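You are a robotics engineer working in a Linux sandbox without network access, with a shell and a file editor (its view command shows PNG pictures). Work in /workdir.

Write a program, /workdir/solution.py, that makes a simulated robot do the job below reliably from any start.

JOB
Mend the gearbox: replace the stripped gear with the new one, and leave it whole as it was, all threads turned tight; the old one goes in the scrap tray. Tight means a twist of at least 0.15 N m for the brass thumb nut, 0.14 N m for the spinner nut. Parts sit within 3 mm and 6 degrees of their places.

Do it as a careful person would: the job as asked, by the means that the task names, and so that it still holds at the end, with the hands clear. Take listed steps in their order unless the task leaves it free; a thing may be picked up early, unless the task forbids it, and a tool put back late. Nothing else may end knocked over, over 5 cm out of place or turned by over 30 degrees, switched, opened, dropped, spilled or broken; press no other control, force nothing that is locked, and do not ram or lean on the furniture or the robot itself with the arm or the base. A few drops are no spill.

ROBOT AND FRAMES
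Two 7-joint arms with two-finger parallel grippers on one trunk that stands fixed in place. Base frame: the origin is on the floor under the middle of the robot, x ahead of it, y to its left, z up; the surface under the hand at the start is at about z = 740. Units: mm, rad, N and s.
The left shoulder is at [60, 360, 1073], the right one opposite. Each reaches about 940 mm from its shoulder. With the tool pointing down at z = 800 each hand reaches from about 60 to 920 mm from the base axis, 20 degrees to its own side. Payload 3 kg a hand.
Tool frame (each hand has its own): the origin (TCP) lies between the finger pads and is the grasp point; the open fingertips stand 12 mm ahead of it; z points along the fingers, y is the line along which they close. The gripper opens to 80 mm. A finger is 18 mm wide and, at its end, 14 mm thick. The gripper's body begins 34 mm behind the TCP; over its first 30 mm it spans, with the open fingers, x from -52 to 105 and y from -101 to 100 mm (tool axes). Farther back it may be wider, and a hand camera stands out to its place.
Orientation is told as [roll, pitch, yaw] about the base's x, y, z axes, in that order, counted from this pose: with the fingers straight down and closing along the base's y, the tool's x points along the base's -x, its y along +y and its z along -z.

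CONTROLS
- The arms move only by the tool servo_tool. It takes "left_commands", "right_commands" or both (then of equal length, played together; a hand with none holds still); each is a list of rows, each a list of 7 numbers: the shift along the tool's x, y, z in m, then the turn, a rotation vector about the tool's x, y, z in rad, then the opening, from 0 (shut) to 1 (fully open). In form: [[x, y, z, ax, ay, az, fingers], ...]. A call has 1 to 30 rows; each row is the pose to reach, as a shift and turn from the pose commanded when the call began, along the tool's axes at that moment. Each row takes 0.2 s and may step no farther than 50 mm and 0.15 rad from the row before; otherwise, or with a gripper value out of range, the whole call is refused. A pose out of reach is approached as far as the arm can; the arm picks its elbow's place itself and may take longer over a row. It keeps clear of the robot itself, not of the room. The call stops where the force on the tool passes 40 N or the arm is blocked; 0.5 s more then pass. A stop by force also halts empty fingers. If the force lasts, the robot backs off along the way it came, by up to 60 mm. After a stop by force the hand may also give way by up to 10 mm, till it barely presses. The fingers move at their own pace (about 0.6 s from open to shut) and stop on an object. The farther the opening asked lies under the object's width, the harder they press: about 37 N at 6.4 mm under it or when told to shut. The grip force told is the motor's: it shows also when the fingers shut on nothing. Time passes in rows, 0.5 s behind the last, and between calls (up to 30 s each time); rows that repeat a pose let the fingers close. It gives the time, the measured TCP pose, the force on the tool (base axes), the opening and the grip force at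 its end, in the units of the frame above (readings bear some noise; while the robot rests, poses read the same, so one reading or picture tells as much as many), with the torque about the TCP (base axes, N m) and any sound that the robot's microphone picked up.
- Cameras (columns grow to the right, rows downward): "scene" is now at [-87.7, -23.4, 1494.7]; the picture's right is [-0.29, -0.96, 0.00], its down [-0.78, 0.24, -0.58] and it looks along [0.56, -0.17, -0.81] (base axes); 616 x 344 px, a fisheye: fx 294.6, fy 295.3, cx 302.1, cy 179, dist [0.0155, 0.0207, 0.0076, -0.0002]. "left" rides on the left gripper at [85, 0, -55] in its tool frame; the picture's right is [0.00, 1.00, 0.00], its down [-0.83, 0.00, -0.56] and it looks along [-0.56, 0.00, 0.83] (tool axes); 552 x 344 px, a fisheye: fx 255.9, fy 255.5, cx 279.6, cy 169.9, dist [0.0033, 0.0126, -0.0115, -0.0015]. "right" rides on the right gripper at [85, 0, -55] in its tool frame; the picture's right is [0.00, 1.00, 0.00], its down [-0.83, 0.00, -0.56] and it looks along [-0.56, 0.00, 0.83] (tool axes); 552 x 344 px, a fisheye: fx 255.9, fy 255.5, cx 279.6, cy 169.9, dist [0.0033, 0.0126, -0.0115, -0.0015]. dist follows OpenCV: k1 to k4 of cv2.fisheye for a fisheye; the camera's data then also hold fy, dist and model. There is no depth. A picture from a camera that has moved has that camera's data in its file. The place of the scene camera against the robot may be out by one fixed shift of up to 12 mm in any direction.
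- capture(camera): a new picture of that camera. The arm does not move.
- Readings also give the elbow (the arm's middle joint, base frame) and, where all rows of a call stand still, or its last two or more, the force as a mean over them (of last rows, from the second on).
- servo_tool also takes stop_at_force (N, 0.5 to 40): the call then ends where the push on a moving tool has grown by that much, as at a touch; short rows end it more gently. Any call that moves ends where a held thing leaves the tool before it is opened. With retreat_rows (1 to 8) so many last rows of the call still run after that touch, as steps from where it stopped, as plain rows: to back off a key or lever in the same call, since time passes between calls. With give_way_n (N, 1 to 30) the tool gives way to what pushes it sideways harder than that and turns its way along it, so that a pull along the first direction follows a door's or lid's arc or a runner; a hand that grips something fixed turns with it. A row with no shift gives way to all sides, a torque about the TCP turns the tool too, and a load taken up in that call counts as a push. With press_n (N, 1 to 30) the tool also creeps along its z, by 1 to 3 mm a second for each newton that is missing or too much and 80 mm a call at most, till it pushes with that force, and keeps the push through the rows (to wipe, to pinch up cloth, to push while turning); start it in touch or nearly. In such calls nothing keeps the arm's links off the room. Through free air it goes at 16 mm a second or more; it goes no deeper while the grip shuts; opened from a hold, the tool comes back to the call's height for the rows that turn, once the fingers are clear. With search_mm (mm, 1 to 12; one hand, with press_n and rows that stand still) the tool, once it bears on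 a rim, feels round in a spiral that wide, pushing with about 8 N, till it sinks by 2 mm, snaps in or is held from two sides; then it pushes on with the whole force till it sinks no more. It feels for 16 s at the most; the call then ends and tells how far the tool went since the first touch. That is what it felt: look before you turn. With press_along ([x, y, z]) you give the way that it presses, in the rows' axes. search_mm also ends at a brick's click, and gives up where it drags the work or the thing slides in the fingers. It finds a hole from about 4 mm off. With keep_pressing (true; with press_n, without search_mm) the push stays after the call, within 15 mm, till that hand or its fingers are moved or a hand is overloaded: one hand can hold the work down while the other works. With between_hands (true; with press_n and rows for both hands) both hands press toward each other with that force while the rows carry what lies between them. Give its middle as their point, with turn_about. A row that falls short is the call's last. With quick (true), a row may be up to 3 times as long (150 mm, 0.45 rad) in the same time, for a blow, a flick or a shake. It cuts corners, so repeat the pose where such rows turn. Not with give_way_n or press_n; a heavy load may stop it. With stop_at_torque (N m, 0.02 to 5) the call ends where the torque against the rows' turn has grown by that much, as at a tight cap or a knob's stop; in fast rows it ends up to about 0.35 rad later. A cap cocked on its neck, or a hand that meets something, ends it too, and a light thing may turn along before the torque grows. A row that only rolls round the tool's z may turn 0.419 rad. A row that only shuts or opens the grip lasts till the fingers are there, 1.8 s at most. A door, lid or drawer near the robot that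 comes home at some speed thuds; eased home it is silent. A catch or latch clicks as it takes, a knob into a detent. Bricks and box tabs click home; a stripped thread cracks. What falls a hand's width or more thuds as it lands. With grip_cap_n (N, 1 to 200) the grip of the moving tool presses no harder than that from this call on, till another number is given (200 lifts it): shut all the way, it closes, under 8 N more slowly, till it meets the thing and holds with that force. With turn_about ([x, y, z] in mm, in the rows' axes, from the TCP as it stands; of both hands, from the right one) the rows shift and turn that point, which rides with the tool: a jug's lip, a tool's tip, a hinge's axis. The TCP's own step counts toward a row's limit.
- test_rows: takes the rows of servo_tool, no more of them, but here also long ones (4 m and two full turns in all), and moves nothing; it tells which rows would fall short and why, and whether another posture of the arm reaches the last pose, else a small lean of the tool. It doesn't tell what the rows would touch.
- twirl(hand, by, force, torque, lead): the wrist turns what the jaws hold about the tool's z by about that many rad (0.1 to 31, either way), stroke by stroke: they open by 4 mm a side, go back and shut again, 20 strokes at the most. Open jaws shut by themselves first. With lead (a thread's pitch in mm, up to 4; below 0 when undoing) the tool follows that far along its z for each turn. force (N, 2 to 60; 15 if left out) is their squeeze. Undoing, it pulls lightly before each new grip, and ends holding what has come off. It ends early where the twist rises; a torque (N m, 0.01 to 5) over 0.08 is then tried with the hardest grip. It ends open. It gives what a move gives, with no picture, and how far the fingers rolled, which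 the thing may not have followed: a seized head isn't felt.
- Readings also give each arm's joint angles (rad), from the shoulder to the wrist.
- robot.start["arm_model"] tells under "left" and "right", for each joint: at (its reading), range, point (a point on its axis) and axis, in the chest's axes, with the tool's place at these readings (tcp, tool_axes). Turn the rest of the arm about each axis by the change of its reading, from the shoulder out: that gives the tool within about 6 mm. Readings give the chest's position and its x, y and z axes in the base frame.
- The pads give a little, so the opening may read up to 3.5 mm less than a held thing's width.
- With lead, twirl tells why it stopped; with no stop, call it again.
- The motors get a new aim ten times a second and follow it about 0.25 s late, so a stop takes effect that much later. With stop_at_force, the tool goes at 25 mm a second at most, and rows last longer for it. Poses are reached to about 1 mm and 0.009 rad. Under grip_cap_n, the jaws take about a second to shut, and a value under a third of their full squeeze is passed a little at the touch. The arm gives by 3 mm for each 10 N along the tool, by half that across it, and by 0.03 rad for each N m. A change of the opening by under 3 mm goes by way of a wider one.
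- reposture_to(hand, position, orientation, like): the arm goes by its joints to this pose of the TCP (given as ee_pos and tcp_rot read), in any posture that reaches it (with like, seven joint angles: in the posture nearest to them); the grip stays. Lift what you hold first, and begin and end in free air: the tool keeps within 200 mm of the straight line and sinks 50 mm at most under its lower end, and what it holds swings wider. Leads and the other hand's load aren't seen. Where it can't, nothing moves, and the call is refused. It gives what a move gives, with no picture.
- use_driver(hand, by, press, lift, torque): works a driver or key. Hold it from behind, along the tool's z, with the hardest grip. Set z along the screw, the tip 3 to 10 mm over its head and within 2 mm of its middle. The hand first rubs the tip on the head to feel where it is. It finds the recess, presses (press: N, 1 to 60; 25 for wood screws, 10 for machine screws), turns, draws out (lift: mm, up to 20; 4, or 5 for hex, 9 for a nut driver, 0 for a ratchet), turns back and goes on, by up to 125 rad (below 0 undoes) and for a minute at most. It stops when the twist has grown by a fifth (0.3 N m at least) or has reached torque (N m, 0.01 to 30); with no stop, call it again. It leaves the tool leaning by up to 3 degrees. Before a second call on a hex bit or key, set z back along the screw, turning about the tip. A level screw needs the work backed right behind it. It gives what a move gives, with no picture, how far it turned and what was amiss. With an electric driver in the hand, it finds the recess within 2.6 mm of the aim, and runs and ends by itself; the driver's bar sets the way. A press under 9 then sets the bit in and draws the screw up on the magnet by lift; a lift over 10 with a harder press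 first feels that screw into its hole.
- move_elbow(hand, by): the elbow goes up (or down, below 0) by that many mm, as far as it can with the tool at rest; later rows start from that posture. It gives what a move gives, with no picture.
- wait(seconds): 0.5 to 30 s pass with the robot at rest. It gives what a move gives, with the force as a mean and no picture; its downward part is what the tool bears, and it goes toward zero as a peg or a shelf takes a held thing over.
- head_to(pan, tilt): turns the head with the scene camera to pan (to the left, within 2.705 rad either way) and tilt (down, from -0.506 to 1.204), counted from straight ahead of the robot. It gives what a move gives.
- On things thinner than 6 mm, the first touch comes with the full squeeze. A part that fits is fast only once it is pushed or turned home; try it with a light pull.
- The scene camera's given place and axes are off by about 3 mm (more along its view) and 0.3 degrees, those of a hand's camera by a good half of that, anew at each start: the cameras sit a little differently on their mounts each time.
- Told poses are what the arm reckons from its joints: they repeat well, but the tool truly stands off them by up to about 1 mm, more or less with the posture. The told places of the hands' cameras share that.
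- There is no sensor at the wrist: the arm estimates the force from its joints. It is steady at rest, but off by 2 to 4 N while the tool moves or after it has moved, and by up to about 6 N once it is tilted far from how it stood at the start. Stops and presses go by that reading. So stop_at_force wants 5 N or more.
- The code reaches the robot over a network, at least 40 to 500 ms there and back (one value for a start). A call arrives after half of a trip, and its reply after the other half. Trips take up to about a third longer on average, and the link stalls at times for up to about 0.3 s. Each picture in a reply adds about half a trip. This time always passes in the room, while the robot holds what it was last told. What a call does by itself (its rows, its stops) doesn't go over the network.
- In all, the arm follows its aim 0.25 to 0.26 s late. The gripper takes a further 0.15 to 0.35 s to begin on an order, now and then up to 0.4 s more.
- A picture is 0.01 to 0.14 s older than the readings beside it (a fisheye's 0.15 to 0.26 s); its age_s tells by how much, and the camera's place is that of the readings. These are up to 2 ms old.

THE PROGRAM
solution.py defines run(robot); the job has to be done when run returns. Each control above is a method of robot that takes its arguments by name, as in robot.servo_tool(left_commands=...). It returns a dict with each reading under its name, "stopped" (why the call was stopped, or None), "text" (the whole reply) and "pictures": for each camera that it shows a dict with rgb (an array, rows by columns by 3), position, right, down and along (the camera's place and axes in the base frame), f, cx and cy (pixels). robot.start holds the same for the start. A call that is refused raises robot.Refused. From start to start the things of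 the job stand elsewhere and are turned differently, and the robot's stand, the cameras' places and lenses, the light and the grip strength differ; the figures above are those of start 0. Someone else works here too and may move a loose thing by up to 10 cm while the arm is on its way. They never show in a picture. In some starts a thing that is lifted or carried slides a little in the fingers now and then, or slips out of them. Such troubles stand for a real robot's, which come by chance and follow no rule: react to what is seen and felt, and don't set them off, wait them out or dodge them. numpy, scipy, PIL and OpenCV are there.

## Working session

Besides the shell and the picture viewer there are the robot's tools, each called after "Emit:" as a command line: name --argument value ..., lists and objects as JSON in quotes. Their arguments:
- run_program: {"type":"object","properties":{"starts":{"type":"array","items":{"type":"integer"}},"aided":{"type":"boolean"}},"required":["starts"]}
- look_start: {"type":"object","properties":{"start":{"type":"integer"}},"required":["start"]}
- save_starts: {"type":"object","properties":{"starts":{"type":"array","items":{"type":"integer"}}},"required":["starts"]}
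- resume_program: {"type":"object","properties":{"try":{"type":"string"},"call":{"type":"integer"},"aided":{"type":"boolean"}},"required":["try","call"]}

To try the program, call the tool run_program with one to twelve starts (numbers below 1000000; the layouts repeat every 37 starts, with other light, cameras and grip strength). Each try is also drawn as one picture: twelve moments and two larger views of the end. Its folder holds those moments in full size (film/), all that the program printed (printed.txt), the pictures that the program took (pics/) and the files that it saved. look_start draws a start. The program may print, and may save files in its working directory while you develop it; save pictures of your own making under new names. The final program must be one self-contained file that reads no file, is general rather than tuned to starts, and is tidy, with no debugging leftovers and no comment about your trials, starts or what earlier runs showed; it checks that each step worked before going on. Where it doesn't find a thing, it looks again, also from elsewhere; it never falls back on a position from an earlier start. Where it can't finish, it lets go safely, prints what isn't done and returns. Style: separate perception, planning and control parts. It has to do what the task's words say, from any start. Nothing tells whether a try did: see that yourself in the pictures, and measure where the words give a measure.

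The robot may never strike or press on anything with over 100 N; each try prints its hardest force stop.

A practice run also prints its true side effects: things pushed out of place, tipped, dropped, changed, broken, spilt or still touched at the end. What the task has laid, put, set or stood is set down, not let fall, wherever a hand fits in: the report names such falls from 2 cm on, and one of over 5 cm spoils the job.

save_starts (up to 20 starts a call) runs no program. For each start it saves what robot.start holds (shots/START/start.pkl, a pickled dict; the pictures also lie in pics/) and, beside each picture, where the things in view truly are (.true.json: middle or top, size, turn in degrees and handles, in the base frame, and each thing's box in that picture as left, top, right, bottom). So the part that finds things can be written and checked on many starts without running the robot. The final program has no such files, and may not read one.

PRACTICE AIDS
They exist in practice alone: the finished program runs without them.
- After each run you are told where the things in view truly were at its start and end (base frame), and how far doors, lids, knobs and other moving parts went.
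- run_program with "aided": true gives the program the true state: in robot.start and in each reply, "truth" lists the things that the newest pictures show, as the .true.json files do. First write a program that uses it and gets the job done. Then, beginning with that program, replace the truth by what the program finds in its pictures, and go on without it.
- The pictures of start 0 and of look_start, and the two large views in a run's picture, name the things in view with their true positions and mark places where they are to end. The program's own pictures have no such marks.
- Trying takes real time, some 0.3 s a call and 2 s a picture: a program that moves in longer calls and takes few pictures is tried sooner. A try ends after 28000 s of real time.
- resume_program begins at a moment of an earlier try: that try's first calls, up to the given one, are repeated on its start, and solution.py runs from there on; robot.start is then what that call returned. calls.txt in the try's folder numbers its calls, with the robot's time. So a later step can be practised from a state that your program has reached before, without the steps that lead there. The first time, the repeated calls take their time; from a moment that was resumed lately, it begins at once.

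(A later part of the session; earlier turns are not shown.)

```bash
cd /workdir; cat dev/p_perc.py
```

```text
# ----------------------------------------------------------------------------------------
# Perception
# ----------------------------------------------------------------------------------------

CAMERA_PLACE = np.array([85.0, 0.0, -55.0])
CAMERA_AXES = np.array([[0, 1, 0], [-0.8271, 0, -0.5621], [-0.5621, 0, 0.8271]])
IMAGE_CIRCLE = 275.0
PALM_ROW = 120.0

# log(red / green) and log(blue / green), counted from the colour of the mat
COLOURS = {"mat": (0.0, 0.0), "blue": (-0.02, 0.2), "grey": (0.22, -0.08), "tan": (0.47, -0.47),
           "brass": (0.55, -1.1), "red": (1.05, -0.18)}
GOOD_LIKENESS = 0.58
FAIR_LIKENESS = 0.45
FAINT_LIKENESS = 0.25


def project(picture, rays):
    """Fisheye pixels of rays given in the camera's axes."""
    off_axis = np.maximum(np.hypot(rays[..., 0], rays[..., 1]), 1e-9)
    angle = np.arctan2(off_axis, rays[..., 2])
    bent = angle * np.polyval([*picture["dist"][::-1], 1], np.minimum(angle, 1.3) ** 2)
    return (rays[..., :2] * (bent / off_axis)[..., None] * [picture["f"], picture["fy"]]
            + [picture["cx"], picture["cy"]])


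def log_colours(picture, blur):
    return np.log(gaussian_filter(picture["rgb"].astype(np.float32), (blur, blur, 0)) + 4)


def chroma(picture):
    logs = log_colours(picture, 0.9)
    return logs[..., [0, 2]] - logs[..., [1]]


def mat_colour(picture):
    """The commonest greenish colour, which serves as the camera's white balance."""
    colours = chroma(picture)[picture["rgb"].max(axis=2) > 50]
    colours = colours[colours[:, 0] <= np.percentile(colours[:, 0], 25)]
    return np.median(colours, axis=0)


def mount_error(picture, opening):
    """How far the camera sits off its told place (tool axes), from the outline of the pads."""
    inner, outer = opening / 2, opening / 2 + 9.5
    edges = [((9, outer, -2.3), (9, outer, 7.7), (0, 1, 0)),
             ((9, inner + 2.5, 9.7), (9, outer - 1.5, 9.7), (0, 0, 1)),
             ((7, outer, -4.3), (-8.3, outer, -4.3), (0, 1, 0)),
             ((-10.3, inner + 2, -4.3), (-10.3, outer - 2, -4.3), (-1, 0, 0))]
    points, outward = [], []
    for (start, end, out), mirror in product(edges, ((1, 1, 1), (1, -1, 1))):
        line = np.linspace(start, end, 8) * mirror - CAMERA_PLACE
        first, last, beside = project(picture, np.array(
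            [line[0], line[-1], line[0] + 0.1 * np.multiply(out, mirror)]) @ CAMERA_AXES.T)
        normal = (last - first)[::-1] * (1, -1) / np.linalg.norm(last - first)
        points.extend(line)
        outward.extend([normal * np.sign(normal @ (beside - first))] * len(line))
    points, outward = np.array(points), np.array(outward)
    grey = gaussian_filter(picture["rgb"].mean(axis=2), 0.7)

    def contrast(errors, gap):
        pixels = project(picture, (points - errors[..., None, :]) @ CAMERA_AXES.T)
        return [map_coordinates(grey, np.moveaxis(pixels + side * gap * outward, -1, 0)[::-1], order=1)
                for side in (1, -1)]

    grid = np.array(list(product(np.arange(-6, 6.1, 0.75), repeat=3)))
    bright, dark = np.sqrt(contrast(grid, 2.0))
    rough = grid[np.clip(bright - dark, -2, 2).mean(axis=1).argmax()]
    weights = 1 / np.maximum(np.subtract(*contrast(rough, 3.0)), 25)
    return minimize(lambda error: -np.subtract(*contrast(error, 1.0)) @ weights, rough, method="Nelder-Mead",
                    options={"initial_simplex": rough + np.vstack([np.zeros(3), 0.5 * np.eye(3)]),
                             "xatol": 0.02}).x


class Grid:
    """A square raster on the table, with rows along y and columns along x."""

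    def __init__(self, centre, half, cell):
        self.cell, self.size = cell, 2 * int(np.ceil(half / cell)) + 1
        self.corner = np.array(centre[:2], float) - cell * (self.size // 2)

    def points(self, z):
        xs, ys = np.meshgrid(*(self.corner[:, None] + self.cell * np.arange(self.size)))
        return np.stack([xs, ys, np.full_like(xs, z)], axis=-1)

    def cells(self, points):
        return (points[..., :2] - self.corner) / self.cell

    def blank(self):
        return np.zeros((self.size, self.size), np.uint8)

    def read(self, raster, points):
        cells = np.clip(np.round(self.cells(points)).astype(int), 0, self.size - 1)
        return raster[cells[..., 1], cells[..., 0]]

    def within(self, reach, centre):
        return np.linalg.norm(self.points(centre[2]) - centre, axis=-1) <= reach


BENCH = Grid((600, 0), 750, 3.0)


def fill_hull(mask, points):
    cv2.fillConvexPoly(mask, cv2.convexHull(np.round(points * 16).astype(np.int32)), 1, shift=4)
    return mask


def hull_of(mask):
    blank = np.zeros(mask.shape, np.uint8)
    return fill_hull(blank, np.argwhere(mask)[:, ::-1]) if mask.any() else blank


def patches(mask):
    """The connected parts of a mask of the bench that are larger than a hand."""
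    count, labels, stats, _ = cv2.connectedComponentsWithStats(mask.astype(np.uint8))
    return [labels == i for i in range(1, count) if stats[i, cv2.CC_STAT_AREA] * BENCH.cell ** 2 > 120 ** 2]


def pieces_of(things):
    return [piece for thing in things for piece in thing.pieces]


def disc(radius):
    return cv2.getStructuringElement(cv2.MORPH_ELLIPSE, (2 * int(round(radius)) + 1,) * 2)


def grown(mask, by):
    """A mask of the bench, grown by that many mm."""
    return cv2.dilate(mask.astype(np.uint8), disc(by / BENCH.cell)) > 0


class View:
    """A picture of a hand camera, sorted into colours; what the hand hides counts as unseen."""

    def __init__(self, picture, error, mat, hiding):
        self.picture = picture
        self.axes = np.array([picture["right"], picture["down"], picture["along"]])
        self.eye = picture["position"] + self.axes.T @ CAMERA_AXES @ error
        gaps = chroma(picture)[:, :, None] - mat - np.array(list(COLOURS.values()))
        self.colours = np.square(gaps).sum(axis=-1).argmin(axis=-1)
        rows, columns = np.indices(self.colours.shape) - np.reshape([picture["cy"], picture["cx"]], (2, 1, 1))
        self.seen = (np.hypot(rows, columns) < IMAGE_CIRCLE) & (rows < PALM_ROW) & ~self.covered_by(hiding)

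    def pixels(self, points):
        return project(self.picture, (points - self.eye) @ self.axes.T)

    def covered_by(self, pieces):
        mask = np.zeros(self.colours.shape, np.uint8)
        for piece in pieces:
            fill_hull(mask, self.pixels(piece))
        return cv2.dilate(mask, disc(5)) > 0

    def showing(self, colour):
        return self.seen & (self.colours == list(COLOURS).index(colour))

    def flatten(self, image, grid, z):
        """The image laid onto the level plane at height z."""
        pixels = self.pixels(grid.points(z)).astype(np.float32)
        return cv2.remap(image.astype(np.float32), pixels[..., 0], pixels[..., 1], cv2.INTER_LINEAR)

    def pixel_size(self, thing):
        return float(max(np.linalg.norm(thing.pos - self.eye) / self.picture["f"], thing.kind.radius / 120))

    def evidence(self, guess, others):
        """1 where the guess's colour shows, -1 where it does not, 0 where other things get in the way."""
        colour = guess.kind.colour
        hiding = [piece for other in others for piece in other.pieces
                  if other.kind.colour == colour or piece[:, 2].max() > guess.pos[2] + 3]
        return np.where(self.showing(colour), 1, -1) * (self.seen & ~self.covered_by(hiding))

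    def sharpened(self, evidence):
        """The evidence with its borders put where the picture is half way between the two sides."""
        showing = (evidence > 0).astype(np.uint8)
        core, ground = cv2.erode(showing, disc(1)) > 0, cv2.dilate(showing, disc(4)) == 0
        if not core.any():
            return evidence
        image = gaussian_filter(self.picture["rgb"].astype(np.float32), (0.5, 0.5, 0))
        inner, outer = (image[tuple(distance_transform_edt(~side, return_indices=True)[1])]
                        for side in (core, ground))
        share = ((image - outer) * (inner - outer)).sum(axis=-1) / (np.square(inner - outer).sum(axis=-1) + 1)
        return np.where(core | ground | (evidence == 0), evidence, np.clip(2 * share - 1, -1, 1))

    def outline(self, thing, cell, border, in_perspective=True):
        """The thing's outline on its level, and the grid that it is drawn on."""
        z = thing.pos[2] + thing.kind.level
        pieces = thing.pieces[:thing.kind.shown]
        if in_perspective:
            pieces = [self.eye + (piece - self.eye) * (z - self.eye[2]) / (piece[:, 2:] - self.eye[2])
                      for piece in pieces]
        grid = Grid(thing.pos, np.abs(np.vstack(pieces) - thing.pos)[:, :2].max() + border, cell)
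        shape = grid.blank()
        for piece in pieces:
            fill_hull(shape, grid.cells(piece))
        return shape, grid

    def fit(self, evidence, guess, reach, turns, cell, softness, in_perspective=True, allowed=None):
        """The place and turn within reach at which the outline suits the evidence best."""
        grid = Grid(guess.pos, reach + 1.5 * guess.kind.radius + 6 * softness, cell)
        flat = self.flatten(evidence, grid, guess.pos[2] + guess.kind.level)
        flat = np.subtract(*(cv2.GaussianBlur(flat, (0, 0), k * softness / cell) for k in (1, 2.5)))
        places = grid.points(guess.pos[2])
        within = grid.within(reach, guess.pos) & (allowed is None or BENCH.read(allowed, places))
        if not within.any():
            return None
        fits = []
        for turn in (0,) if guess.kind.round else np.radians(turns):
            shape, _ = self.outline(replace(guess, yaw=guess.yaw + turn), cell, cell, in_perspective)
            scores = cv2.filter2D(flat, -1, shape / shape.sum())[within]
            fits.append((scores.max(), Thing(guess.kind, places[within][scores.argmax()], guess.yaw + turn)))
        return best(fits)[1]

    def likeness(self, evidence, thing):
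        """1 if the thing's colour fills its outline and is absent around it, 0 if nothing differs."""
        pixel = self.pixel_size(thing)
        shape, grid = self.outline(thing, pixel, 10 * pixel)
        flat = self.flatten(evidence, grid, thing.pos[2] + thing.kind.level)
        around = cv2.dilate(shape, disc(8)) > cv2.dilate(shape, disc(3))
        inside, outside = (part.mean() / max(np.abs(part).mean(), 0.6)
                           for part in (flat[cv2.erode(shape, disc(1)) > 0], flat[around]))
        return float(inside - outside) / 2 if (flat[shape > 0] > 0).mean() > 0.2 else 0.0

    def find(self, guess, reach, others=(), allowed=None):
        """The likeness and the best match for the guess's kind at its height within reach."""
        evidence = self.evidence(guess, others)
        cell = float(np.clip(guess.kind.radius / 15, 1, 4))
        thing = self.fit(evidence, guess, reach, range(-90, 90, 6), cell, 2 * cell + 2, False, allowed)
        if thing is None:
            return 0.0, guess
        pixel = self.pixel_size(thing)
        thing = self.fit(evidence, thing, 8 + 6 * pixel, range(-8, 9, 2), pixel, 2.5 * pixel)
        thing = self.fit(evidence, thing, 3 * pixel, np.arange(-1.5, 1.6, 0.5), pixel / 2, 2.5 * pixel)
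        return self.likeness(evidence, thing), thing

    def centred_on_holes(self, thing):
        """The thing moved so that the holes in its top lie on the dark spots seen there."""
        grid = Grid(thing.pos, max(abs(along) + radius for along, radius in thing.kind.holes) + 10, 0.2)
        places = grid.points(thing.pos[2])
        pattern = np.zeros(places.shape[:2], np.float32)
        for along, radius in thing.kind.holes:
            beyond = np.linalg.norm(places - thing.point(along), axis=-1) - radius
            hole, rim = (-2.5 < beyond) & (beyond < 0), (0 < beyond) & (beyond < 2.5)
            pattern += (rim / rim.sum() - hole / hole.sum()) / len(thing.kind.holes)
        light = self.flatten(log_colours(self.picture, 0.6)[..., 0], grid, thing.pos[2] + thing.kind.height)
        near = grid.within(6, thing.pos)
        scores = cv2.filter2D(light, -1, pattern)[near]
        return replace(thing, pos=places[near][scores.argmax()]) if scores.max() > 0.2 else thing

    def on_bench(self, mask):
        return self.flatten(mask, BENCH, TABLE) > 0.5

    def paper(self, ignoring):
        """Where on the bench something bright and colourless is seen."""
        green = self.picture["rgb"][..., 1]
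        bright = green > np.median(green[self.showing("mat")])
        return self.on_bench(self.showing("grey") & bright & ~self.covered_by(pieces_of(ignoring)))


class Camera:
    """A hand camera, calibrated on a picture of the bench that it took with open fingers."""

    def __init__(self, picture, opening):
        self.error, self.mat = mount_error(picture, opening), mat_colour(picture)

    def view(self, picture, hiding):
        return View(picture, self.error, self.mat, hiding)


def best(matches):
    return max(matches, key=lambda match: match[0])


def attitudes(views, guess, others):
    """For each attitude of the part, the score and the place that suit views from all round best."""
    part, cell = guess.kind, max(0.6, guess.kind.radius / 40)
    evidence = [view.sharpened(view.evidence(guess, others)) for view in views]

    def match(thing, reach, turns):
        grid = Grid(thing.pos, reach + part.radius + 1.3 * part.height, cell)
        flats = [view.flatten(image, grid, thing.pos[2] + part.level) for view, image in zip(views, evidence)]
        places, within = grid.points(thing.pos[2]), grid.within(reach, thing.pos)
        for turn in (0,) if thing.kind.round else np.radians(turns):
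            turned = replace(thing, yaw=thing.yaw + turn)
            scores = sum(cv2.filter2D(flat, -1, view.outline(turned, cell, cell)[0].astype(np.float32))
                         for view, flat in zip(views, flats))[within]
            yield scores.max(), replace(turned, pos=places[within][scores.argmax()])

    for kind in (part, *map(part.toppled, part.leans)):
        _, thing = best(match(replace(guess, kind=kind), 30, range(0, 360, 15) if kind.lean else (-10, 0, 10)))
        yield best(match(thing, 6, range(-9, 10, 3)))


def recognise(views, guesses, others):
    """The likeness and the attitude, place and turn of the part near one of the guesses."""
    _, thing = best(match for guess in guesses for match in attitudes(views, guess, others))
    return np.mean(sorted(view.likeness(view.evidence(thing, others), thing) for view in views)[1:]), thing


def find_mat(views):
    """Where the bench is bare, small stains aside."""
    mat = np.any([view.on_bench(view.showing("mat")) for view in views], axis=0)
    mat = max(patches(mat), key=np.sum, default=mat).astype(np.uint8)
    return cv2.morphologyEx(mat, cv2.MORPH_CLOSE, disc(4)) > 0


def find_leaflets(views, mat, ignoring):
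    """Where large sheets of paper stand on the bench."""
    table, sheets = cv2.erode(hull_of(mat), disc(5)), BENCH.blank()
    paper = np.any([view.paper(ignoring) for view in views], axis=0) & ~mat
    for patch in patches(cv2.morphologyEx(table * paper, cv2.MORPH_OPEN, disc(2))):
        sheets |= hull_of(patch)
    return sheets > 0
```

```bash
cd /workdir; cat dev/p_plan.py dev/p_ctrl.py
```

```text
# ----------------------------------------------------------------------------------------
# Planning
# ----------------------------------------------------------------------------------------

TRAVEL_HEIGHT = SHAFT_TOP + NEW_GEAR.grip + 14
CARRY_HEIGHT = TABLE + NEW_GEAR.height + 3
PORCH = 135.0
HIGHER_GRIP = 5.5
DRAG_OPENING = 4.0
ARM_LENGTH = 712.0
TILTS = np.radians([0, *(sign * tilt for tilt in (10, 14, 17, 20, 25, 30, 35) for sign in (-1, 1)), -37, 45, 52, 56])
BOARD_SLOTS = {SPINNER: (-102, 0), NUTS[0]: (-104, 60), NUTS[1]: (-104, -60),
               PROPELLER: (-40, 0), GUARD: (17, 22)}


@dataclass(frozen=True)
class Arm:
    """What an arm can reach. Its side is 1 for the left one and -1 for the right one."""
    side: int
    shoulder: tuple

    def azimuth(self, xy):
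        return float(np.arctan2(xy[1] - self.shoulder[1], xy[0] - self.shoulder[0]))

    def yaw_range(self, xy, outward=3.2):
        """The yaws at a place that keep the last joint off its limits."""
        return sorted(self.azimuth(xy) + self.side * np.array([-outward, 1.5]))

    def nearest_yaw(self, xy, yaw, period=2 * np.pi):
        """Of the yaws that come to the same, the one that suits the wrist best."""
        middle = np.mean(self.yaw_range(xy))
        return float(middle + wrap(yaw - middle, period))

    def easy_yaw(self, thing):
        """The yaw that suits the wrist for looking at the thing or gripping it."""
        if thing.kind.round or not thing.kind.width:
            return self.azimuth(thing.pos)
        return self.nearest_yaw(thing.pos, thing.yaw, np.pi)

    def reaches(self, pose):
        """Leaning far towards the shoulder does not count, as it brings the wrist down."""
        along = pose.axes[:, 2]
        back = pose.pos - 207 * along - self.shoulder
        low, high = self.yaw_range(pose.pos, outward=2.4 if pose.pitch > 0.7 else 3.2)
        return (low <= pose.yaw <= high
                and np.hypot(back @ along, np.linalg.norm(np.cross(back, along)) - 88) < ARM_LENGTH)

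    def turning_place(self, start, end):
        """Where the hand can turn from the one pose's attitude to the other's."""
        place = min(start.pos, end.pos, key=lambda pos: distance(pos, self.shoulder))[:2]
        if start.pitch or end.pitch:
            free_reach = ARM_LENGTH - 100 * max(abs(start.pitch), abs(end.pitch)) ** 2
            return place - max(0.0, distance(place, self.shoulder) - free_reach) * heading(self.azimuth(place))
        return place

    def lookout(self, forward=0.0, outward=0.0):
        """A high pose from which the camera overlooks the bench."""
        return Pose(np.add(self.shoulder, (570 + forward, self.side * (outward - 140), 55)))

    def rest(self):
        """A pose out of the other arm's way."""
        return self.lookout(-160, 260)


@dataclass(frozen=True)
class Hold:
    """A way to hold a part. To centre it, the hand grips it twice, crosswise."""
    arm: Arm
    pitch: float = 0.0
    centred: bool = False
    backwards: bool = False

    @property
    def sweep(self):
        return -self.arm.side * QUARTER * self.centred

    def serves_as(self, other):
        return replace(self, centred=self.centred and other.centred) == other

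    def righting(self, lean):
        """The hold for setting the part down with as much of its lean taken out as can be."""
        pitch = np.clip(self.pitch + (lean if self.backwards else -lean), min(TILTS), max(TILTS))
        return replace(self, pitch=float(pitch), centred=False)


def shell(ranges):
    """Points on the surface of a box."""
    points = box(*(np.linspace(low, high, int(abs(high - low) / 8) + 2) for low, high in ranges))
    return points[((points == points.min(axis=0)) | (points == points.max(axis=0))).any(axis=1)]


@lru_cache
def hand_points(opening):
    return np.vstack([shell(ranges) for ranges in finger_boxes(opening) + BODY_BOXES])


class Terrain:
    """The heights of all that stands on the bench; the leaflets lean back from their foot."""

    def __init__(self, things, leaflets):
        depth = np.maximum.accumulate(leaflets, axis=1).cumsum(axis=1) * BENCH.cell
        self.heights = TABLE + np.minimum(LEAFLET_SLOPE * depth, LEAFLET_HEIGHT)
        for piece in pieces_of(things):
            top = fill_hull(BENCH.blank(), BENCH.cells(piece)) * piece[:, 2].max()
            self.heights = np.maximum(self.heights, top)
        self.padded = maximum_filter(self.heights, 3)

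    def settled(self, thing, spread=0.7):
        """The thing at the height of what lies under its foot."""
        foot = thing.pos + spread * (thing.pieces[0] - thing.pos)
        support = self.heights[fill_hull(BENCH.blank(), BENCH.cells(foot)) > 0].max(initial=TABLE)
        return replace(thing, pos=at(thing.pos, support))

    def levels(self, thing):
        """The heights of whatever the thing may be resting on, if it is about where it is said to be."""
        heights = np.unique(self.heights[BENCH.within(thing.kind.radius + 10, thing.pos)])
        heights = heights[np.diff(heights, prepend=0) > 2.5]
        return heights[np.abs(heights - thing.pos[2]) < 30]

    def lowest(self, pose, opening, margin=0.0):
        """The lowest TCP height at which the hand, so placed and turned, is still clear."""
        points = hand_points(opening) @ pose.axes.T
        places = [pose.pos + at(margin * heading(k * QUARTER), 0) for k in range(4 if margin else 1)]
        return max((BENCH.read(self.padded, place + points) - points[:, 2]).max() for place in places)


def grip_pose(thing, yaw, pitch=0.0):
    pose = Pose(thing.pos + at(thing.kind.offset * heading(yaw), thing.kind.grip), yaw, pitch)
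    return pose.shifted(-thing.kind.depth * pose.axes[:, 2])


def plan_grip(hold, thing, terrain):
    """The pose with the most room for gripping or setting down the thing in this way, or None."""
    arm = hold.arm
    if thing.kind.round:
        yaws = arm.easy_yaw(thing) + np.radians(sorted(range(-180, 181, 10), key=abs))
    else:
        yaws = [arm.nearest_yaw(thing.pos, thing.yaw + np.pi * hold.backwards)]

    def raise_needed(pose, margin):
        return 1 - pose.pos[2] + max(terrain.lowest(pose.turned(turn), thing.kind.width + FINGER_ROOM, margin)
                                     for turn in np.linspace(0, hold.sweep, 7 if hold.sweep else 1))

    poses = [grip_pose(thing, yaw, hold.pitch) for yaw in yaws]
    poses = [pose for pose in poses if arm.reaches(pose) and arm.reaches(pose.turned(hold.sweep))
             and raise_needed(pose, 0) < HIGHER_GRIP]
    for allowed, margin, pose in product((1.5, HIGHER_GRIP), (12, 6, 0), poses):
        higher = raise_needed(pose, margin)
        if higher < allowed:
            return pose.shifted(max(higher, 0) * UP)
    return None


def plan_hold(holds, thing, terrain):
    """The first of the holds that can be had, or None; for a toppled thing, the one that rights it most."""
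    holds = sorted(holds, key=lambda hold: -round(abs(hold.righting(thing.kind.lean).pitch - hold.pitch), 3))
    return next((hold for hold in holds if plan_grip(hold, thing, terrain)), None)


def drag_ways(thing, stand, terrain):
    """Ways to slide the thing without lifting it, each with the spot along it to press on."""
    if distance(thing.pos, stand.pos) < 8:      # it hangs on the shaft, so it can only swing round
        turns = np.linspace(0, wrap(stand.yaw + QUARTER - thing.yaw, np.pi), 8)
        yield from product([[replace(thing, yaw=thing.yaw + turn) for turn in turns]], (44, -44))
    elif thing.pos[2] < TABLE + 20:
        spots = np.array([0] if thing.kind.round else [0, 0.85, -0.85]) * thing.kind.radius
        for spot, length, angle in product(spots, (70, 110), np.radians((180, 135, 225, 90, 270, 45, 315, 0))):
            way = [replace(thing, pos=thing.pos + at(gone * heading(angle), 0)) for gone in np.linspace(0, length, 12)]
            if all(terrain.settled(step, spread=1).pos[2] < thing.pos[2] + 3 for step in way[3:]):
                yield way, spot


def plan_drag(holds, thing, stand, table, terrain):
    """An arm, the poses in which its fingertips slide the thing to where it can be gripped, and the result."""
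    for way, spot in drag_ways(thing, stand, terrain):
        if not (BENCH.read(table, way[-1].pos) and plan_hold(holds, way[-1], terrain)):
            continue
        for hold, yaw in product([hold for hold in holds if not hold.backwards], np.radians(range(0, 360, 15))):
            attitude = Pose(np.zeros(3), hold.arm.nearest_yaw(thing.pos, yaw), hold.pitch)
            tips = [step.point(spot, up=thing.kind.height + 9 * abs(np.sin(hold.pitch))) for step in way]
            poses = [attitude.shifted(tip - FINGERTIP * attitude.axes[:, 2]) for tip in tips]
            if all(hold.arm.reaches(pose) and terrain.lowest(pose, DRAG_OPENING) < pose.pos[2] + 1 for pose in poses):
                return hold.arm, poses, way[-1]
    raise Lost(f"neither hand can get at the {thing.kind.name}")


def plan_carry(arm, load, start, goal, stand, terrain):
    """Poses that take the load to above the goal, low enough that a slip does no harm.

    The gearbox is left and approached from the front, the shortest way across it.
    """
    pivot = stand.point(0, PORCH)
    if (min(distance(start.pos, stand.pos), distance(goal.pos, stand.pos)) > PORCH - 5
            or distance(pivot, arm.shoulder) > ARM_LENGTH):
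        pivot = arm.turning_place(start, goal)
    path = [start]
    for corner in (start.over(pivot), goal.over(pivot), goal):
        path += path[-1].line_to(corner.at_height(start.pos[2]), step=30)
    corners = np.vstack(load.kind.pieces)
    bulk = load.thing.pos + spun(shell(zip(corners.min(axis=0), corners.max(axis=0))), load.thing.yaw)
    points = np.vstack([hand_points(load.kind.width), load.pose.to_tool(bulk)])
    floor = np.maximum(maximum_filter(terrain.heights, footprint=disc(5)) + 8, CARRY_HEIGHT)
    needs = []
    for pose in path:
        placed = pose.to_base(points)
        needs.append(pose.pos[2] + (BENCH.read(floor, placed) - placed[:, 2]).max())
    heights = maximum_filter(needs, 3)
    first = start.at_height(max(heights[0], start.pos[2]))
    return [first, first] + [pose.at_height(z) for pose, z in zip(path[1:], heights[1:])]


def plan_slot(hold, part, board, terrain):
    """The part as it will lie on the parts board, or None. The board's free end faces the robot."""
    board = replace(board, yaw=wrap(board.yaw, np.pi))
    place = board.point(*BOARD_SLOTS[part])
    slot = Thing(part, place, hold.arm.nearest_yaw(place, board.yaw + QUARTER, np.pi))
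    slot = Terrain([board], BENCH.blank()).settled(slot)
    is_free = terrain.settled(slot, spread=1.2).pos[2] <= slot.pos[2]
    return slot if is_free and plan_grip(hold, slot, terrain) else None


def plan_tray_place(hold, part, tray, terrain):
    """The part as it will stand in the tray when held in this way, or None."""
    for along, across in product((0, -26, 26), (0, -13, 13)):
        thing = Thing(part, tray.point(along, across, up=4))
        if plan_grip(hold, thing, terrain):
            return thing
    return None


def in_tray(thing, tray):
    along, across, _ = np.abs(spun(thing.pos - tray.pos, -tray.yaw))
    return along < 48 and across < 33


def free_room(mat, terrain):
    """How far it is from each place on the bench to anything but bare mat."""
    bare = (mat & (terrain.heights <= TABLE)).astype(np.uint8)
    return cv2.distanceTransform(bare, cv2.DIST_L2, 5) * BENCH.cell


def plan_free_place(part, holds, near, mat, terrain):
    """The part as it will stand on the bare mat at a place that suits all the holds."""
    places, room = BENCH.points(TABLE)[::5, ::5], free_room(mat, terrain)[::5, ::5] - part.radius
    elbow_room = distance_transform_edt(terrain.heights < DECK, BENCH.cell)[::5, ::5]
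    costs = (np.linalg.norm(places - at(near, TABLE), axis=-1)
             - 6 * np.minimum(room, 50) - 4 * np.minimum(elbow_room, 130))
    yaws = [0.0] if part.round else np.radians(range(-90, 270, 45))
    for place, yaw in product(places[room > 12][costs[room > 12].argsort()], yaws):
        thing = Thing(part, place, yaw)
        if all(distance(place, hold.arm.shoulder) < ARM_LENGTH + 50 and plan_grip(hold, thing, terrain)
               for hold in holds):
            return thing
    raise Trouble(f"there is no free place for the {part.name}")


def plan_look(arm, pose, terrain):
    """The nearest upright pose that the arm reaches and that is clear of the terrain."""
    pose = replace(pose, pitch=0.0)
    for _ in range(60):
        pose = replace(pose, yaw=float(np.clip(pose.yaw, *arm.yaw_range(pose.pos))))
        raised = pose.at_height(max(pose.pos[2], terrain.lowest(pose, FULL_OPENING, 12) + 15))
        if arm.reaches(raised):
            return raised
        pose = pose.shifted(at(-10 * heading(arm.azimuth(pose.pos)), 0))
    return arm.lookout()


def viewpoints(arm, thing, terrain):
    """Poses to look for the thing from, each with how far from its last place to search."""
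    above = Pose(at(thing.pos, TRAVEL_HEIGHT), arm.easy_yaw(thing))
    yield plan_look(arm, above, terrain), 130
    crosswise = above.turned(arm.side * (QUARTER if arm.side * above.yaw < -0.8 else -QUARTER))
    yield plan_look(arm, crosswise, terrain), 130
    for k, turn in product(range(4), (0, -arm.side * np.pi)):
        around = above.shifted(at(140 * heading(k * QUARTER), 50))
        yield plan_look(arm, replace(around, yaw=arm.azimuth(around.pos) + turn), terrain), 300
    yield arm.lookout(), 600


def slant_viewpoints(arm, thing, terrain):
    """Poses close to the thing that show it slantwise from three sides."""
    height = min(2 * thing.kind.radius + 45, 130)
    for turn in (1.2, -0.9, -3.0):
        yaw = arm.azimuth(thing.pos) + arm.side * turn
        yield plan_look(arm, Pose(thing.pos + at((47 - 0.85 * height) * heading(yaw), height), yaw), terrain)


# ----------------------------------------------------------------------------------------
# Control
# ----------------------------------------------------------------------------------------

MAX_STEPS = 29
PRESS = 1.5     # the arm gives by 0.3 mm a newton, so aiming this far too low presses with 5 N


class Hand:
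    """One arm with its gripper and camera. It keeps the commanded pose and the last readings."""

    def __init__(self, robot, name):
        self.robot, self.name = robot, name
        shoulder = np.add(robot.start["chest position"], robot.start["arm_model"][name]["point"][0])
        self.arm = Arm(1 if name == "left" else -1, tuple(shoulder))
        self.read(robot.start)
        self.adopt_reading()
        self.opening = min(self.width, FULL_OPENING)
        self.camera = self.load = None

    def read(self, reply):
        self.pos = np.array(reply[self.name + "_ee_pos"], float)
        self.rot = np.array(reply[self.name + "_tcp_rot"], float)
        self.width = reply[self.name + "_gripper_width"]
        self.stopped = reply["stopped"] or ""

    def adopt_reading(self):
        _, pitch, yaw = self.rot
        self.aim = Pose(self.pos, self.arm.nearest_yaw(self.pos, yaw), pitch if abs(pitch) > 0.02 else 0.0)
        self.drifted = None

    def look(self):
        picture = self.robot.capture(camera=self.name)["pictures"][self.name]
        self.camera = self.camera or Camera(picture, self.width)
        hiding = [self.aim.to_base(box(*ranges)) for ranges in finger_boxes(self.width)]
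        return self.camera.view(picture, hiding + (self.load.pieces(self.aim) if self.load else []))

    def note_drift(self):
        """Rows are relative, so small errors add up. In free air the readings show them."""
        measured = Rotation.from_euler("xyz", self.rot).as_matrix() @ TOOL_DOWN
        turn = Rotation.from_matrix(measured @ self.aim.axes.T).as_rotvec()
        self.drifted = (self.aim.pos + self.pos) / 2, Rotation.from_rotvec(turn / 2).as_matrix() @ self.aim.axes

    def rows(self, steps):
        """The steps as rows of a call, led by one that takes out any drift."""
        origin, axes = self.drifted or (self.aim.pos, self.aim.axes)
        rows, turn = [], np.zeros(3)
        for pose, opening in [(self.aim, self.opening)] * bool(self.drifted) + steps:
            nearest = Rotation.from_matrix(axes.T @ pose.axes).as_rotvec()
            angle = max(np.linalg.norm(nearest), 1e-9)
            turn = min((nearest * (1 + 2 * np.pi * k / angle) for k in (0, -1, 1)),
                       key=lambda option: np.linalg.norm(option - turn))
            shift = axes.T @ (pose.pos - origin) / 1000
            rows.append([float(v) for v in (*shift, *turn, opening / FULL_OPENING)])
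        return rows

    def play(self, steps, **options):
        """Go through the steps, each a pose and an opening; tells whether they ran to their end."""
        for first in range(0, len(steps), MAX_STEPS):
            self.servo(steps[first:first + MAX_STEPS], **options)
            if self.stopped:
                return False
        return True

    def servo(self, steps, **options):
        self.read(self.robot.servo_tool(**{self.name + "_commands": self.rows(steps)}, **options))
        (self.aim, self.opening), self.drifted = steps[-1], None
        touched = "stop_at_force" in options and "force" in self.stopped
        if touched:
            self.aim = self.aim.at_height(self.pos[2])
        if np.linalg.norm(self.pos - self.aim.pos) > 8 or abs(wrap(self.rot[2] - self.aim.yaw)) > 0.06:
            self.stopped, touched = self.stopped or "it fell short", False
        if self.stopped and not touched:
            self.adopt_reading()
        if self.load:
            self.check_load()

    def check_load(self):
        stopped, load = self.stopped, self.load
        if "left the tool" in stopped:
            self.read(self.robot.wait(seconds=1))
            self.stopped = stopped
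        if self.width < EMPTY_GRIP:
            self.release(load.kind)
            raise Slipped(Thing(load.kind.part, at(self.pos, TABLE), load.yaw(self.aim)))

    def follow(self, poses, opening=None, step=40.0):
        """Go from pose to pose along straight lines."""
        opening = self.opening if opening is None else opening
        steps = [(pose, opening) for start, end in zip([self.aim, *poses], poses)
                 for pose in start.line_to(end, step)]
        if not self.play(steps):
            trouble = Mishap if "left the tool" in self.stopped else Trouble
            raise trouble(f"the {self.name} hand was stopped: {self.stopped}")

    def move(self, pose, opening=None, step=40.0):
        self.follow([pose], opening, step)

    def fly(self, poses, opening=None, step=40.0):
        """Follow the poses through free air."""
        self.follow(poses, opening, step)
        self.note_drift()

    def travel(self, pose, opening=None):
        """Go to the pose over the top of all that stands on the bench."""
        start, goal = (end.at_height(max(end.pos[2], TRAVEL_HEIGHT)) for end in (self.aim, pose))
        if distance(start.pos, goal.pos) > 1 or (start.yaw, start.pitch) != (goal.yaw, goal.pitch):
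            if self.aim.pos[2] < TRAVEL_HEIGHT - 1:
                self.fly([start], step=30)
            if start.pitch or goal.pitch:
                pivot = self.arm.turning_place(start, goal)
                self.fly([start.over(pivot), goal.over(pivot)], opening)
            self.fly([goal], opening)
        if np.linalg.norm(self.aim.pos - pose.pos) > 0.01 or opening not in (None, self.opening):
            self.fly([pose], opening, step=30)

    def sink(self, z, step, force):
        """Sink towards the height z until the force is felt; tells whether it got there."""
        steps = [(pose, self.opening) for pose in self.aim.line_to(self.aim.at_height(z), step)]
        return self.play(steps, stop_at_force=force)

    def feel_down(self, z, slow_from=None):
        """Sink towards the height z; tells whether something was met on the way.

        The force estimate is noisy, so a stop counts only if a second push gains nothing.
        """
        if slow_from is not None and self.aim.pos[2] > slow_from:
            self.sink(slow_from, step=5, force=9)
        for _ in range(8):
            if self.sink(z, step=2.5, force=6):
                if self.pos[2] < z + 1.2:
                    return False
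                break
            stop = self.pos[2]
            self.move(self.aim.at_height(stop - PRESS - 0.3))
            if self.pos[2] > stop - 0.7:
                break
        self.move(self.aim.at_height(self.pos[2]))
        return True

    def drag(self, poses):
        """Put the fingertips on what lies under the first pose and slide it along, pressing lightly."""
        top = poses[0].pos[2]
        self.travel(poses[0].at_height(top + 25), DRAG_OPENING)
        if self.feel_down(top - 20):
            pressing = self.pos[2] - PRESS
            self.follow([pose.at_height(pressing) for pose in poses])
        self.move(self.aim.shifted(10 * UP))

    def spans(self, part):
        return part.width - part.slack < self.width < part.width + 1.5

    def grip(self, part, pose=None):
        """Shut on the part; given a pose close by, open a little and go there first."""
        self.load, steps = None, []
        if pose:
            steps = [(p, part.width + 9) for p in [self.aim, *self.aim.line_to(pose), pose]]
        self.play(steps + [(pose or self.aim, 0.0)])
        if not self.spans(part):
            self.play([(self.aim, 0.0)] * 3)
        if self.stopped or not self.spans(part):
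            self.release(part)
            raise Missed(f"the fingers did not close on the {part.name}")

    def release(self, part):
        self.load = None
        self.play([(self.aim, part.width + FINGER_ROOM)])

    def twirl(self, part, torque):
        """Turn the nut on a little; tells whether the twist rose to the torque."""
        self.read(self.robot.twirl(hand=self.name, by=2, force=60, torque=torque, lead=part.pitch))
        self.adopt_reading()
        self.opening = self.width
        return "rose to the torque" in self.stopped
```

```bash
cd /workdir; sed -n 1,290p dev/p_job.py
```

```text
# ----------------------------------------------------------------------------------------
# The job
# ----------------------------------------------------------------------------------------

ATTEMPTS = 8
LANDING_LEVELS = (TABLE + 7, DECK + 4, NUT.seat, PROPELLER.seat)
NUDGES = [np.zeros(2)] + [size * heading(k * QUARTER + size) for size in (0.9, 1.8) for k in range(4)]


class Bench:
    """What is known of the bench, and the looking that keeps it up to date."""

    def __init__(self, hands):
        self.hands = hands
        self.things = {}
        self.doubtful = set()       # parts that may have fallen or toppled
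        self.mat = self.table = self.leaflets = BENCH.blank() > 0

    def note(self, thing):
        self.things[thing.kind.part] = thing
        return thing

    def terrain(self, without=None):
        return Terrain([thing for kind, thing in self.things.items() if kind is not without], self.leaflets)

    def others(self, sought):
        """The things that may hide the sought one or pass for it."""
        return [thing for kind, thing in self.things.items() if kind is not sought
                and (kind.width or kind is STAND or (kind, sought) == (TRAY, GUARD))]

    def use(self, arm):
        """The hand of this arm, with the other one out of its way."""
        for hand in self.hands:
            if hand.arm != arm:
                hand.travel(hand.arm.rest())
        return next(hand for hand in self.hands if hand.arm == arm)

    def survey(self):
        """Find the gearbox, the tray, the new gear and the parts board from high up."""
        views, found, sought = [], {}, (TRAY, GUARD, NEW_GEAR, BOARD)
        for shift in ((0, 0), (-130, 0), (30, 130), (-60, 260)):
            for hand in self.hands:
                hand.travel(hand.arm.lookout(*shift), FULL_OPENING)
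                views.append(hand.look())
            for kind in [kind for kind in sought if kind not in found]:
                guess = Thing(kind, at((700, 0), GUARD.seat if kind is GUARD else TABLE))
                likeness, thing = best(view.find(guess, 750, found.values()) for view in views)
                if likeness > GOOD_LIKENESS:
                    found[kind] = thing
            if len(found) == len(sought):
                break
        for kind in (TRAY, GUARD, NEW_GEAR):
            if kind not in found:
                raise Lost(f"the {kind.name} is nowhere to be seen")
        self.things = found
        self.note_gearbox(found[GUARD])
        self.mat = find_mat(views)
        self.leaflets = find_leaflets(views, self.mat, self.things.values())
        self.table = (hull_of(self.mat) > 0) & (Terrain([], self.leaflets).heights <= TABLE)

    def note_gearbox(self, guard):
        """Note the whole gearbox from where its guard is. Its y points to the robot."""
        stand = self.note(Thing(STAND, at(guard.pos, TABLE), QUARTER + wrap(guard.yaw - QUARTER, np.pi)))
        for part in (*STRIP_ORDER, OLD_GEAR):
            self.note(seated(part, stand))

    def measure_gearbox(self, hand):
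        """Place the gearbox by its guard, seen slantwise from where the propeller does not hide it."""
        stand = self.things[STAND]
        for back, height in ((115, 210), (90, 195), (140, 250)):
            hand.travel(Pose(stand.point(0, back, height), stand.yaw - QUARTER), FULL_OPENING)
            likeness, guard = hand.look().find(self.things[GUARD], 25)
            if likeness > GOOD_LIKENESS:
                return self.note_gearbox(guard)
        raise Trouble("the gearbox cannot be made out from close by")

    def spot(self, view, kind, reach):
        """Look for the thing, upright, in the view and note its place; tells whether it was there."""
        last = self.things[kind]
        likeness, thing = view.find(last, reach, self.others(kind))
        if likeness < GOOD_LIKENESS:
            return False
        if kind.width:
            if distance(thing.pos, last.pos) > 8:
                for support in {BOARD, TRAY} & self.things.keys():
                    self.spot(view, support, 130)
            settled = self.terrain(without=kind).settled(thing)
            if settled.pos[2] != thing.pos[2]:
                _, thing = view.find(settled, 30, self.others(kind))
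        self.note(view.centred_on_holes(thing) if kind.holes else thing)
        return True

    def track_down(self, hand, view, part, reach, unchecked):
        """Take a close look at whatever in the view might be the part; tells whether it was found."""
        last, others, terrain = self.things[part], self.others(part), self.terrain(without=part)
        matches = []
        for z in LANDING_LEVELS:
            guess = Thing(part, at(last.pos, z), last.yaw)
            showing = view.flatten(view.evidence(guess, others) > 0, BENCH, z + part.level) > 0
            allowed = unchecked & grown(showing, 9) & grown(np.abs(terrain.heights - z) < 12, 12)
            for _ in range(4 if z < DECK else 1):
                matches.append(view.find(guess, reach, others, allowed))
                allowed &= ~BENCH.within(1.5 * part.radius, matches[-1][1].pos)
        for likeness, guess in sorted(matches, key=lambda match: -match[0]):
            if likeness > FAINT_LIKENESS:
                if self.examine(hand, guess, terrain):
                    return True
                unchecked &= ~BENCH.within(12, guess.pos)
        return False

    def examine(self, hand, guess, terrain):
        """Look at the part from three sides and note how it lies; tells whether it was there."""
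        part, views = guess.kind, []
        for pose in slant_viewpoints(hand.arm, guess, terrain):
            hand.travel(pose, FULL_OPENING)
            views.append(hand.look())
        guesses = [replace(guess, pos=at(guess.pos, z)) for z in terrain.levels(guess)]
        likeness, thing = recognise(views, guesses or [guess], self.others(part))
        if likeness < FAIR_LIKENESS:
            return False
        if thing.kind.lean or thing.pos[2] > TABLE + 20:
            thing = replace(thing, kind=replace(thing.kind, astray=part))
            self.doubtful.add(part)
        else:
            self.doubtful.discard(part)
        self.note(thing)
        return True

    def locate(self, hand, kind):
        """Find the thing where it was last known or around there."""
        unchecked = self.table.copy()
        for pose, reach in viewpoints(hand.arm, self.things[kind], self.terrain(without=kind)):
            hand.travel(pose, None if hand.load else FULL_OPENING)
            view = hand.look()
            if (kind not in self.doubtful and self.spot(view, kind, reach)
                    or kind.width and self.track_down(hand, view, kind, reach + 130, unchecked)):
                return self.things[kind]
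        raise Lost(f"the {kind.name} is nowhere to be seen")

    def is_in_place(self, hand, kind):
        """Whether the hand's camera sees the thing where it was."""
        last = self.things[kind]
        likeness, thing = hand.look().find(last, 15, self.others(kind))
        return likeness > GOOD_LIKENESS and distance(thing.point(60), last.point(60)) < 8

    def free_place(self, hand, part, holds, near):
        """A place on the mat for the part that suits the holds, checked by a look from above."""
        terrain = self.terrain()
        for _ in range(6):
            thing = plan_free_place(part, holds, near, self.mat, terrain)
            above = Pose(at(thing.pos, TRAVEL_HEIGHT), hand.arm.azimuth(thing.pos))
            hand.travel(plan_look(hand.arm, above, terrain))
            view = hand.look()
            self.mat = np.where(view.on_bench(view.seen) & BENCH.within(150, thing.pos), find_mat([view]), self.mat)
            if BENCH.read(free_room(self.mat, terrain), thing.pos) > part.radius + 6:
                return thing
        raise Trouble(f"there is no free place for the {part.name}")

    def take_up(self, hand, thing):
        """Count the thing as held from now on."""
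        hand.load = Load(thing, hand.aim.at_height(hand.pos[2]))
        del self.things[thing.kind.part]

    def carry(self, hand, goal):
        """Take what the hand holds to above the goal."""
        hand.fly(plan_carry(hand.arm, hand.load, hand.aim, goal, self.things[STAND], self.terrain()), step=35)


class Gearbox:
    """Where the parts sit in the gearbox, and how a hand gets them off and on."""

    def __init__(self, hand, bench):
        self.hand, self.bench = hand, bench
        self.stand, self.studs = bench.things[STAND], {}
        self.mounted = {*STRIP_ORDER, OLD_GEAR}

    def seat(self, part):
        """The part at its place, by what the hand has felt of the shaft and the studs."""
        thing = seated(part, self.stand)
        xy, yaw = self.studs.get(part, thing.pos[:2]), thing.yaw
        if part is GUARD and len(self.studs) == 2:
            span = self.studs[NUTS[0]] - self.studs[NUTS[1]]
            xy, yaw = np.mean([xy, *self.studs.values()], axis=0), np.arctan2(span[1], span[0])
        thing = Thing(part, at(xy, part.seat), yaw)
        return replace(thing, yaw=self.hand.arm.easy_yaw(thing))

    def seat_pose(self, part):
        thing = self.seat(part)
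        return grip_pose(thing, thing.yaw)

    def mount(self, part):
        self.mounted.add(part)
        self.bench.note(self.seat(part))

    def stroke(self, part, xy):
        """The yaws between which the wrist works a nut, and how far the nut travels meanwhile."""
        low, high = self.hand.arm.yaw_range(xy, outward=3.0)
        return low, high, part.pitch * (high - low) / (2 * np.pi)

    def close_on(self, part, pose):
        hand = self.hand
        hand.travel(pose.at_height(max(pose.pos[2], part.seat + part.height) + 28), part.width + FINGER_ROOM)
        if hand.feel_down(pose.pos[2], slow_from=pose.pos[2] + 3) and hand.pos[2] > pose.pos[2] + 3:
            raise Missed(f"something is in the way of the {part.name}")
        hand.grip(part)

    def detach(self, part):
        """Get the part into the fingers and free of its thread or nearly off the shaft."""
        hand, pose = self.hand, self.seat_pose(part)
        if part.pitch:
            self.unscrew(part, pose)
        else:
            self.close_on(part, pose)
        underside = hand.pos[2] - part.grip + 1 if part.pitch else part.seat
        self.mounted.discard(part)
        self.bench.take_up(hand, Thing(part, at(self.seat(part).pos, underside), hand.aim.yaw))
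        if not part.pitch:
            hand.move(hand.aim.over(hand.pos).at_height(SHAFT_TOP + hand.load.hang(hand.aim) - 6), step=6)

    def unscrew(self, part, pose):
        """Undo the nut stroke by stroke, until it follows a light pull."""
        hand, z = self.hand, pose.pos[2]
        low, high, lead = self.stroke(part, pose.pos)
        self.close_on(part, replace(pose, yaw=low + QUARTER))
        hand.grip(part, Pose(at(hand.pos, z), low))
        hand.move(hand.aim.over(hand.pos))
        centres = []
        for _ in range(int(part.thread / lead) + 10):
            centres.append(hand.pos[:2])
            start = hand.pos[2]
            end = Pose(at(np.mean(centres[-4:], axis=0), start + lead), high)
            hand.follow([end, end.shifted(3 * UP)])
            if hand.pos[2] > start + lead + 1.8:
                break
            centres.append(hand.pos[:2])
            z += hand.pos[2] - start
            hand.grip(part, Pose(at(end.pos, z), low))
        else:
            hand.release(part)
            raise Trouble(f"the {part.name} does not come off")
        if len(centres) > 6 and part is SPINNER:
            self.stand = replace(self.stand, pos=at(np.mean(centres, axis=0), TABLE))
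        elif len(centres) > 6:
            self.studs[part] = np.mean(centres, axis=0)

    def attach(self, part):
        """Put the part in the fingers onto its place and see that it is home."""
        pose = self.seat_pose(part).at_height(part.seat + self.hand.load.hang(self.hand.aim))
        if part.pitch:
            self.start_thread(part, pose)
            self.screw_home(part)
        else:
            self.slide_on(part, pose)
        self.press_home(part)

    def slide_on(self, part, pose):
        """Lower the part over the shaft, jiggling it wherever it catches."""
        hand, home, jiggles = self.hand, pose.pos[2], 0
        self.bench.carry(hand, pose)
        for attempt, nudge in enumerate(NUDGES[1:] + NUDGES):
            hand.feel_down(home - 4)
            height = hand.pos[2] - home
            jiggles += height < 11
            if height < 1.5 or jiggles > 4:
                hand.release(part)
                return self.mount(part)
            if height < 11:
                turn = (0.07 if part.round else 0.012) * (-1) ** attempt * (1 + attempt // 2 % 2)
                pressed = hand.aim.shifted(-2.5 * UP)
                hand.follow([pressed.turned(share * turn) for share in (0, 0.5, 1, 1, part.round)])
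                hand.move(hand.aim.at_height(hand.pos[2] + 1))
            else:
                hand.move(hand.aim.shifted(2 * UP))
                hand.move(hand.aim.over(pose.pos[:2] + nudge))
        hand.move(hand.aim.over(pose.pos).at_height(SHAFT_TOP + home - part.seat + 3), step=6)
        raise Mishap(f"the {part.name} does not go over the shaft")

    def press_home(self, part):
        """Press lightly on the part's top, which also tells how high it sits."""
        hand = self.hand
        touch = part.seat + part.height + FINGERTIP
        hand.move(hand.aim.at_height(touch + 14), step=15)
        hand.move(hand.aim, opening=0 if part.pitch else 10)
        if not hand.feel_down(touch - 5) or abs(hand.pos[2] - touch) > 2.5:
            raise Mishap(f"the {part.name} does not sit on its seat")

    def start_thread(self, part, pose):
        """Set the nut on its thread and turn it until it withstands a light pull."""
```

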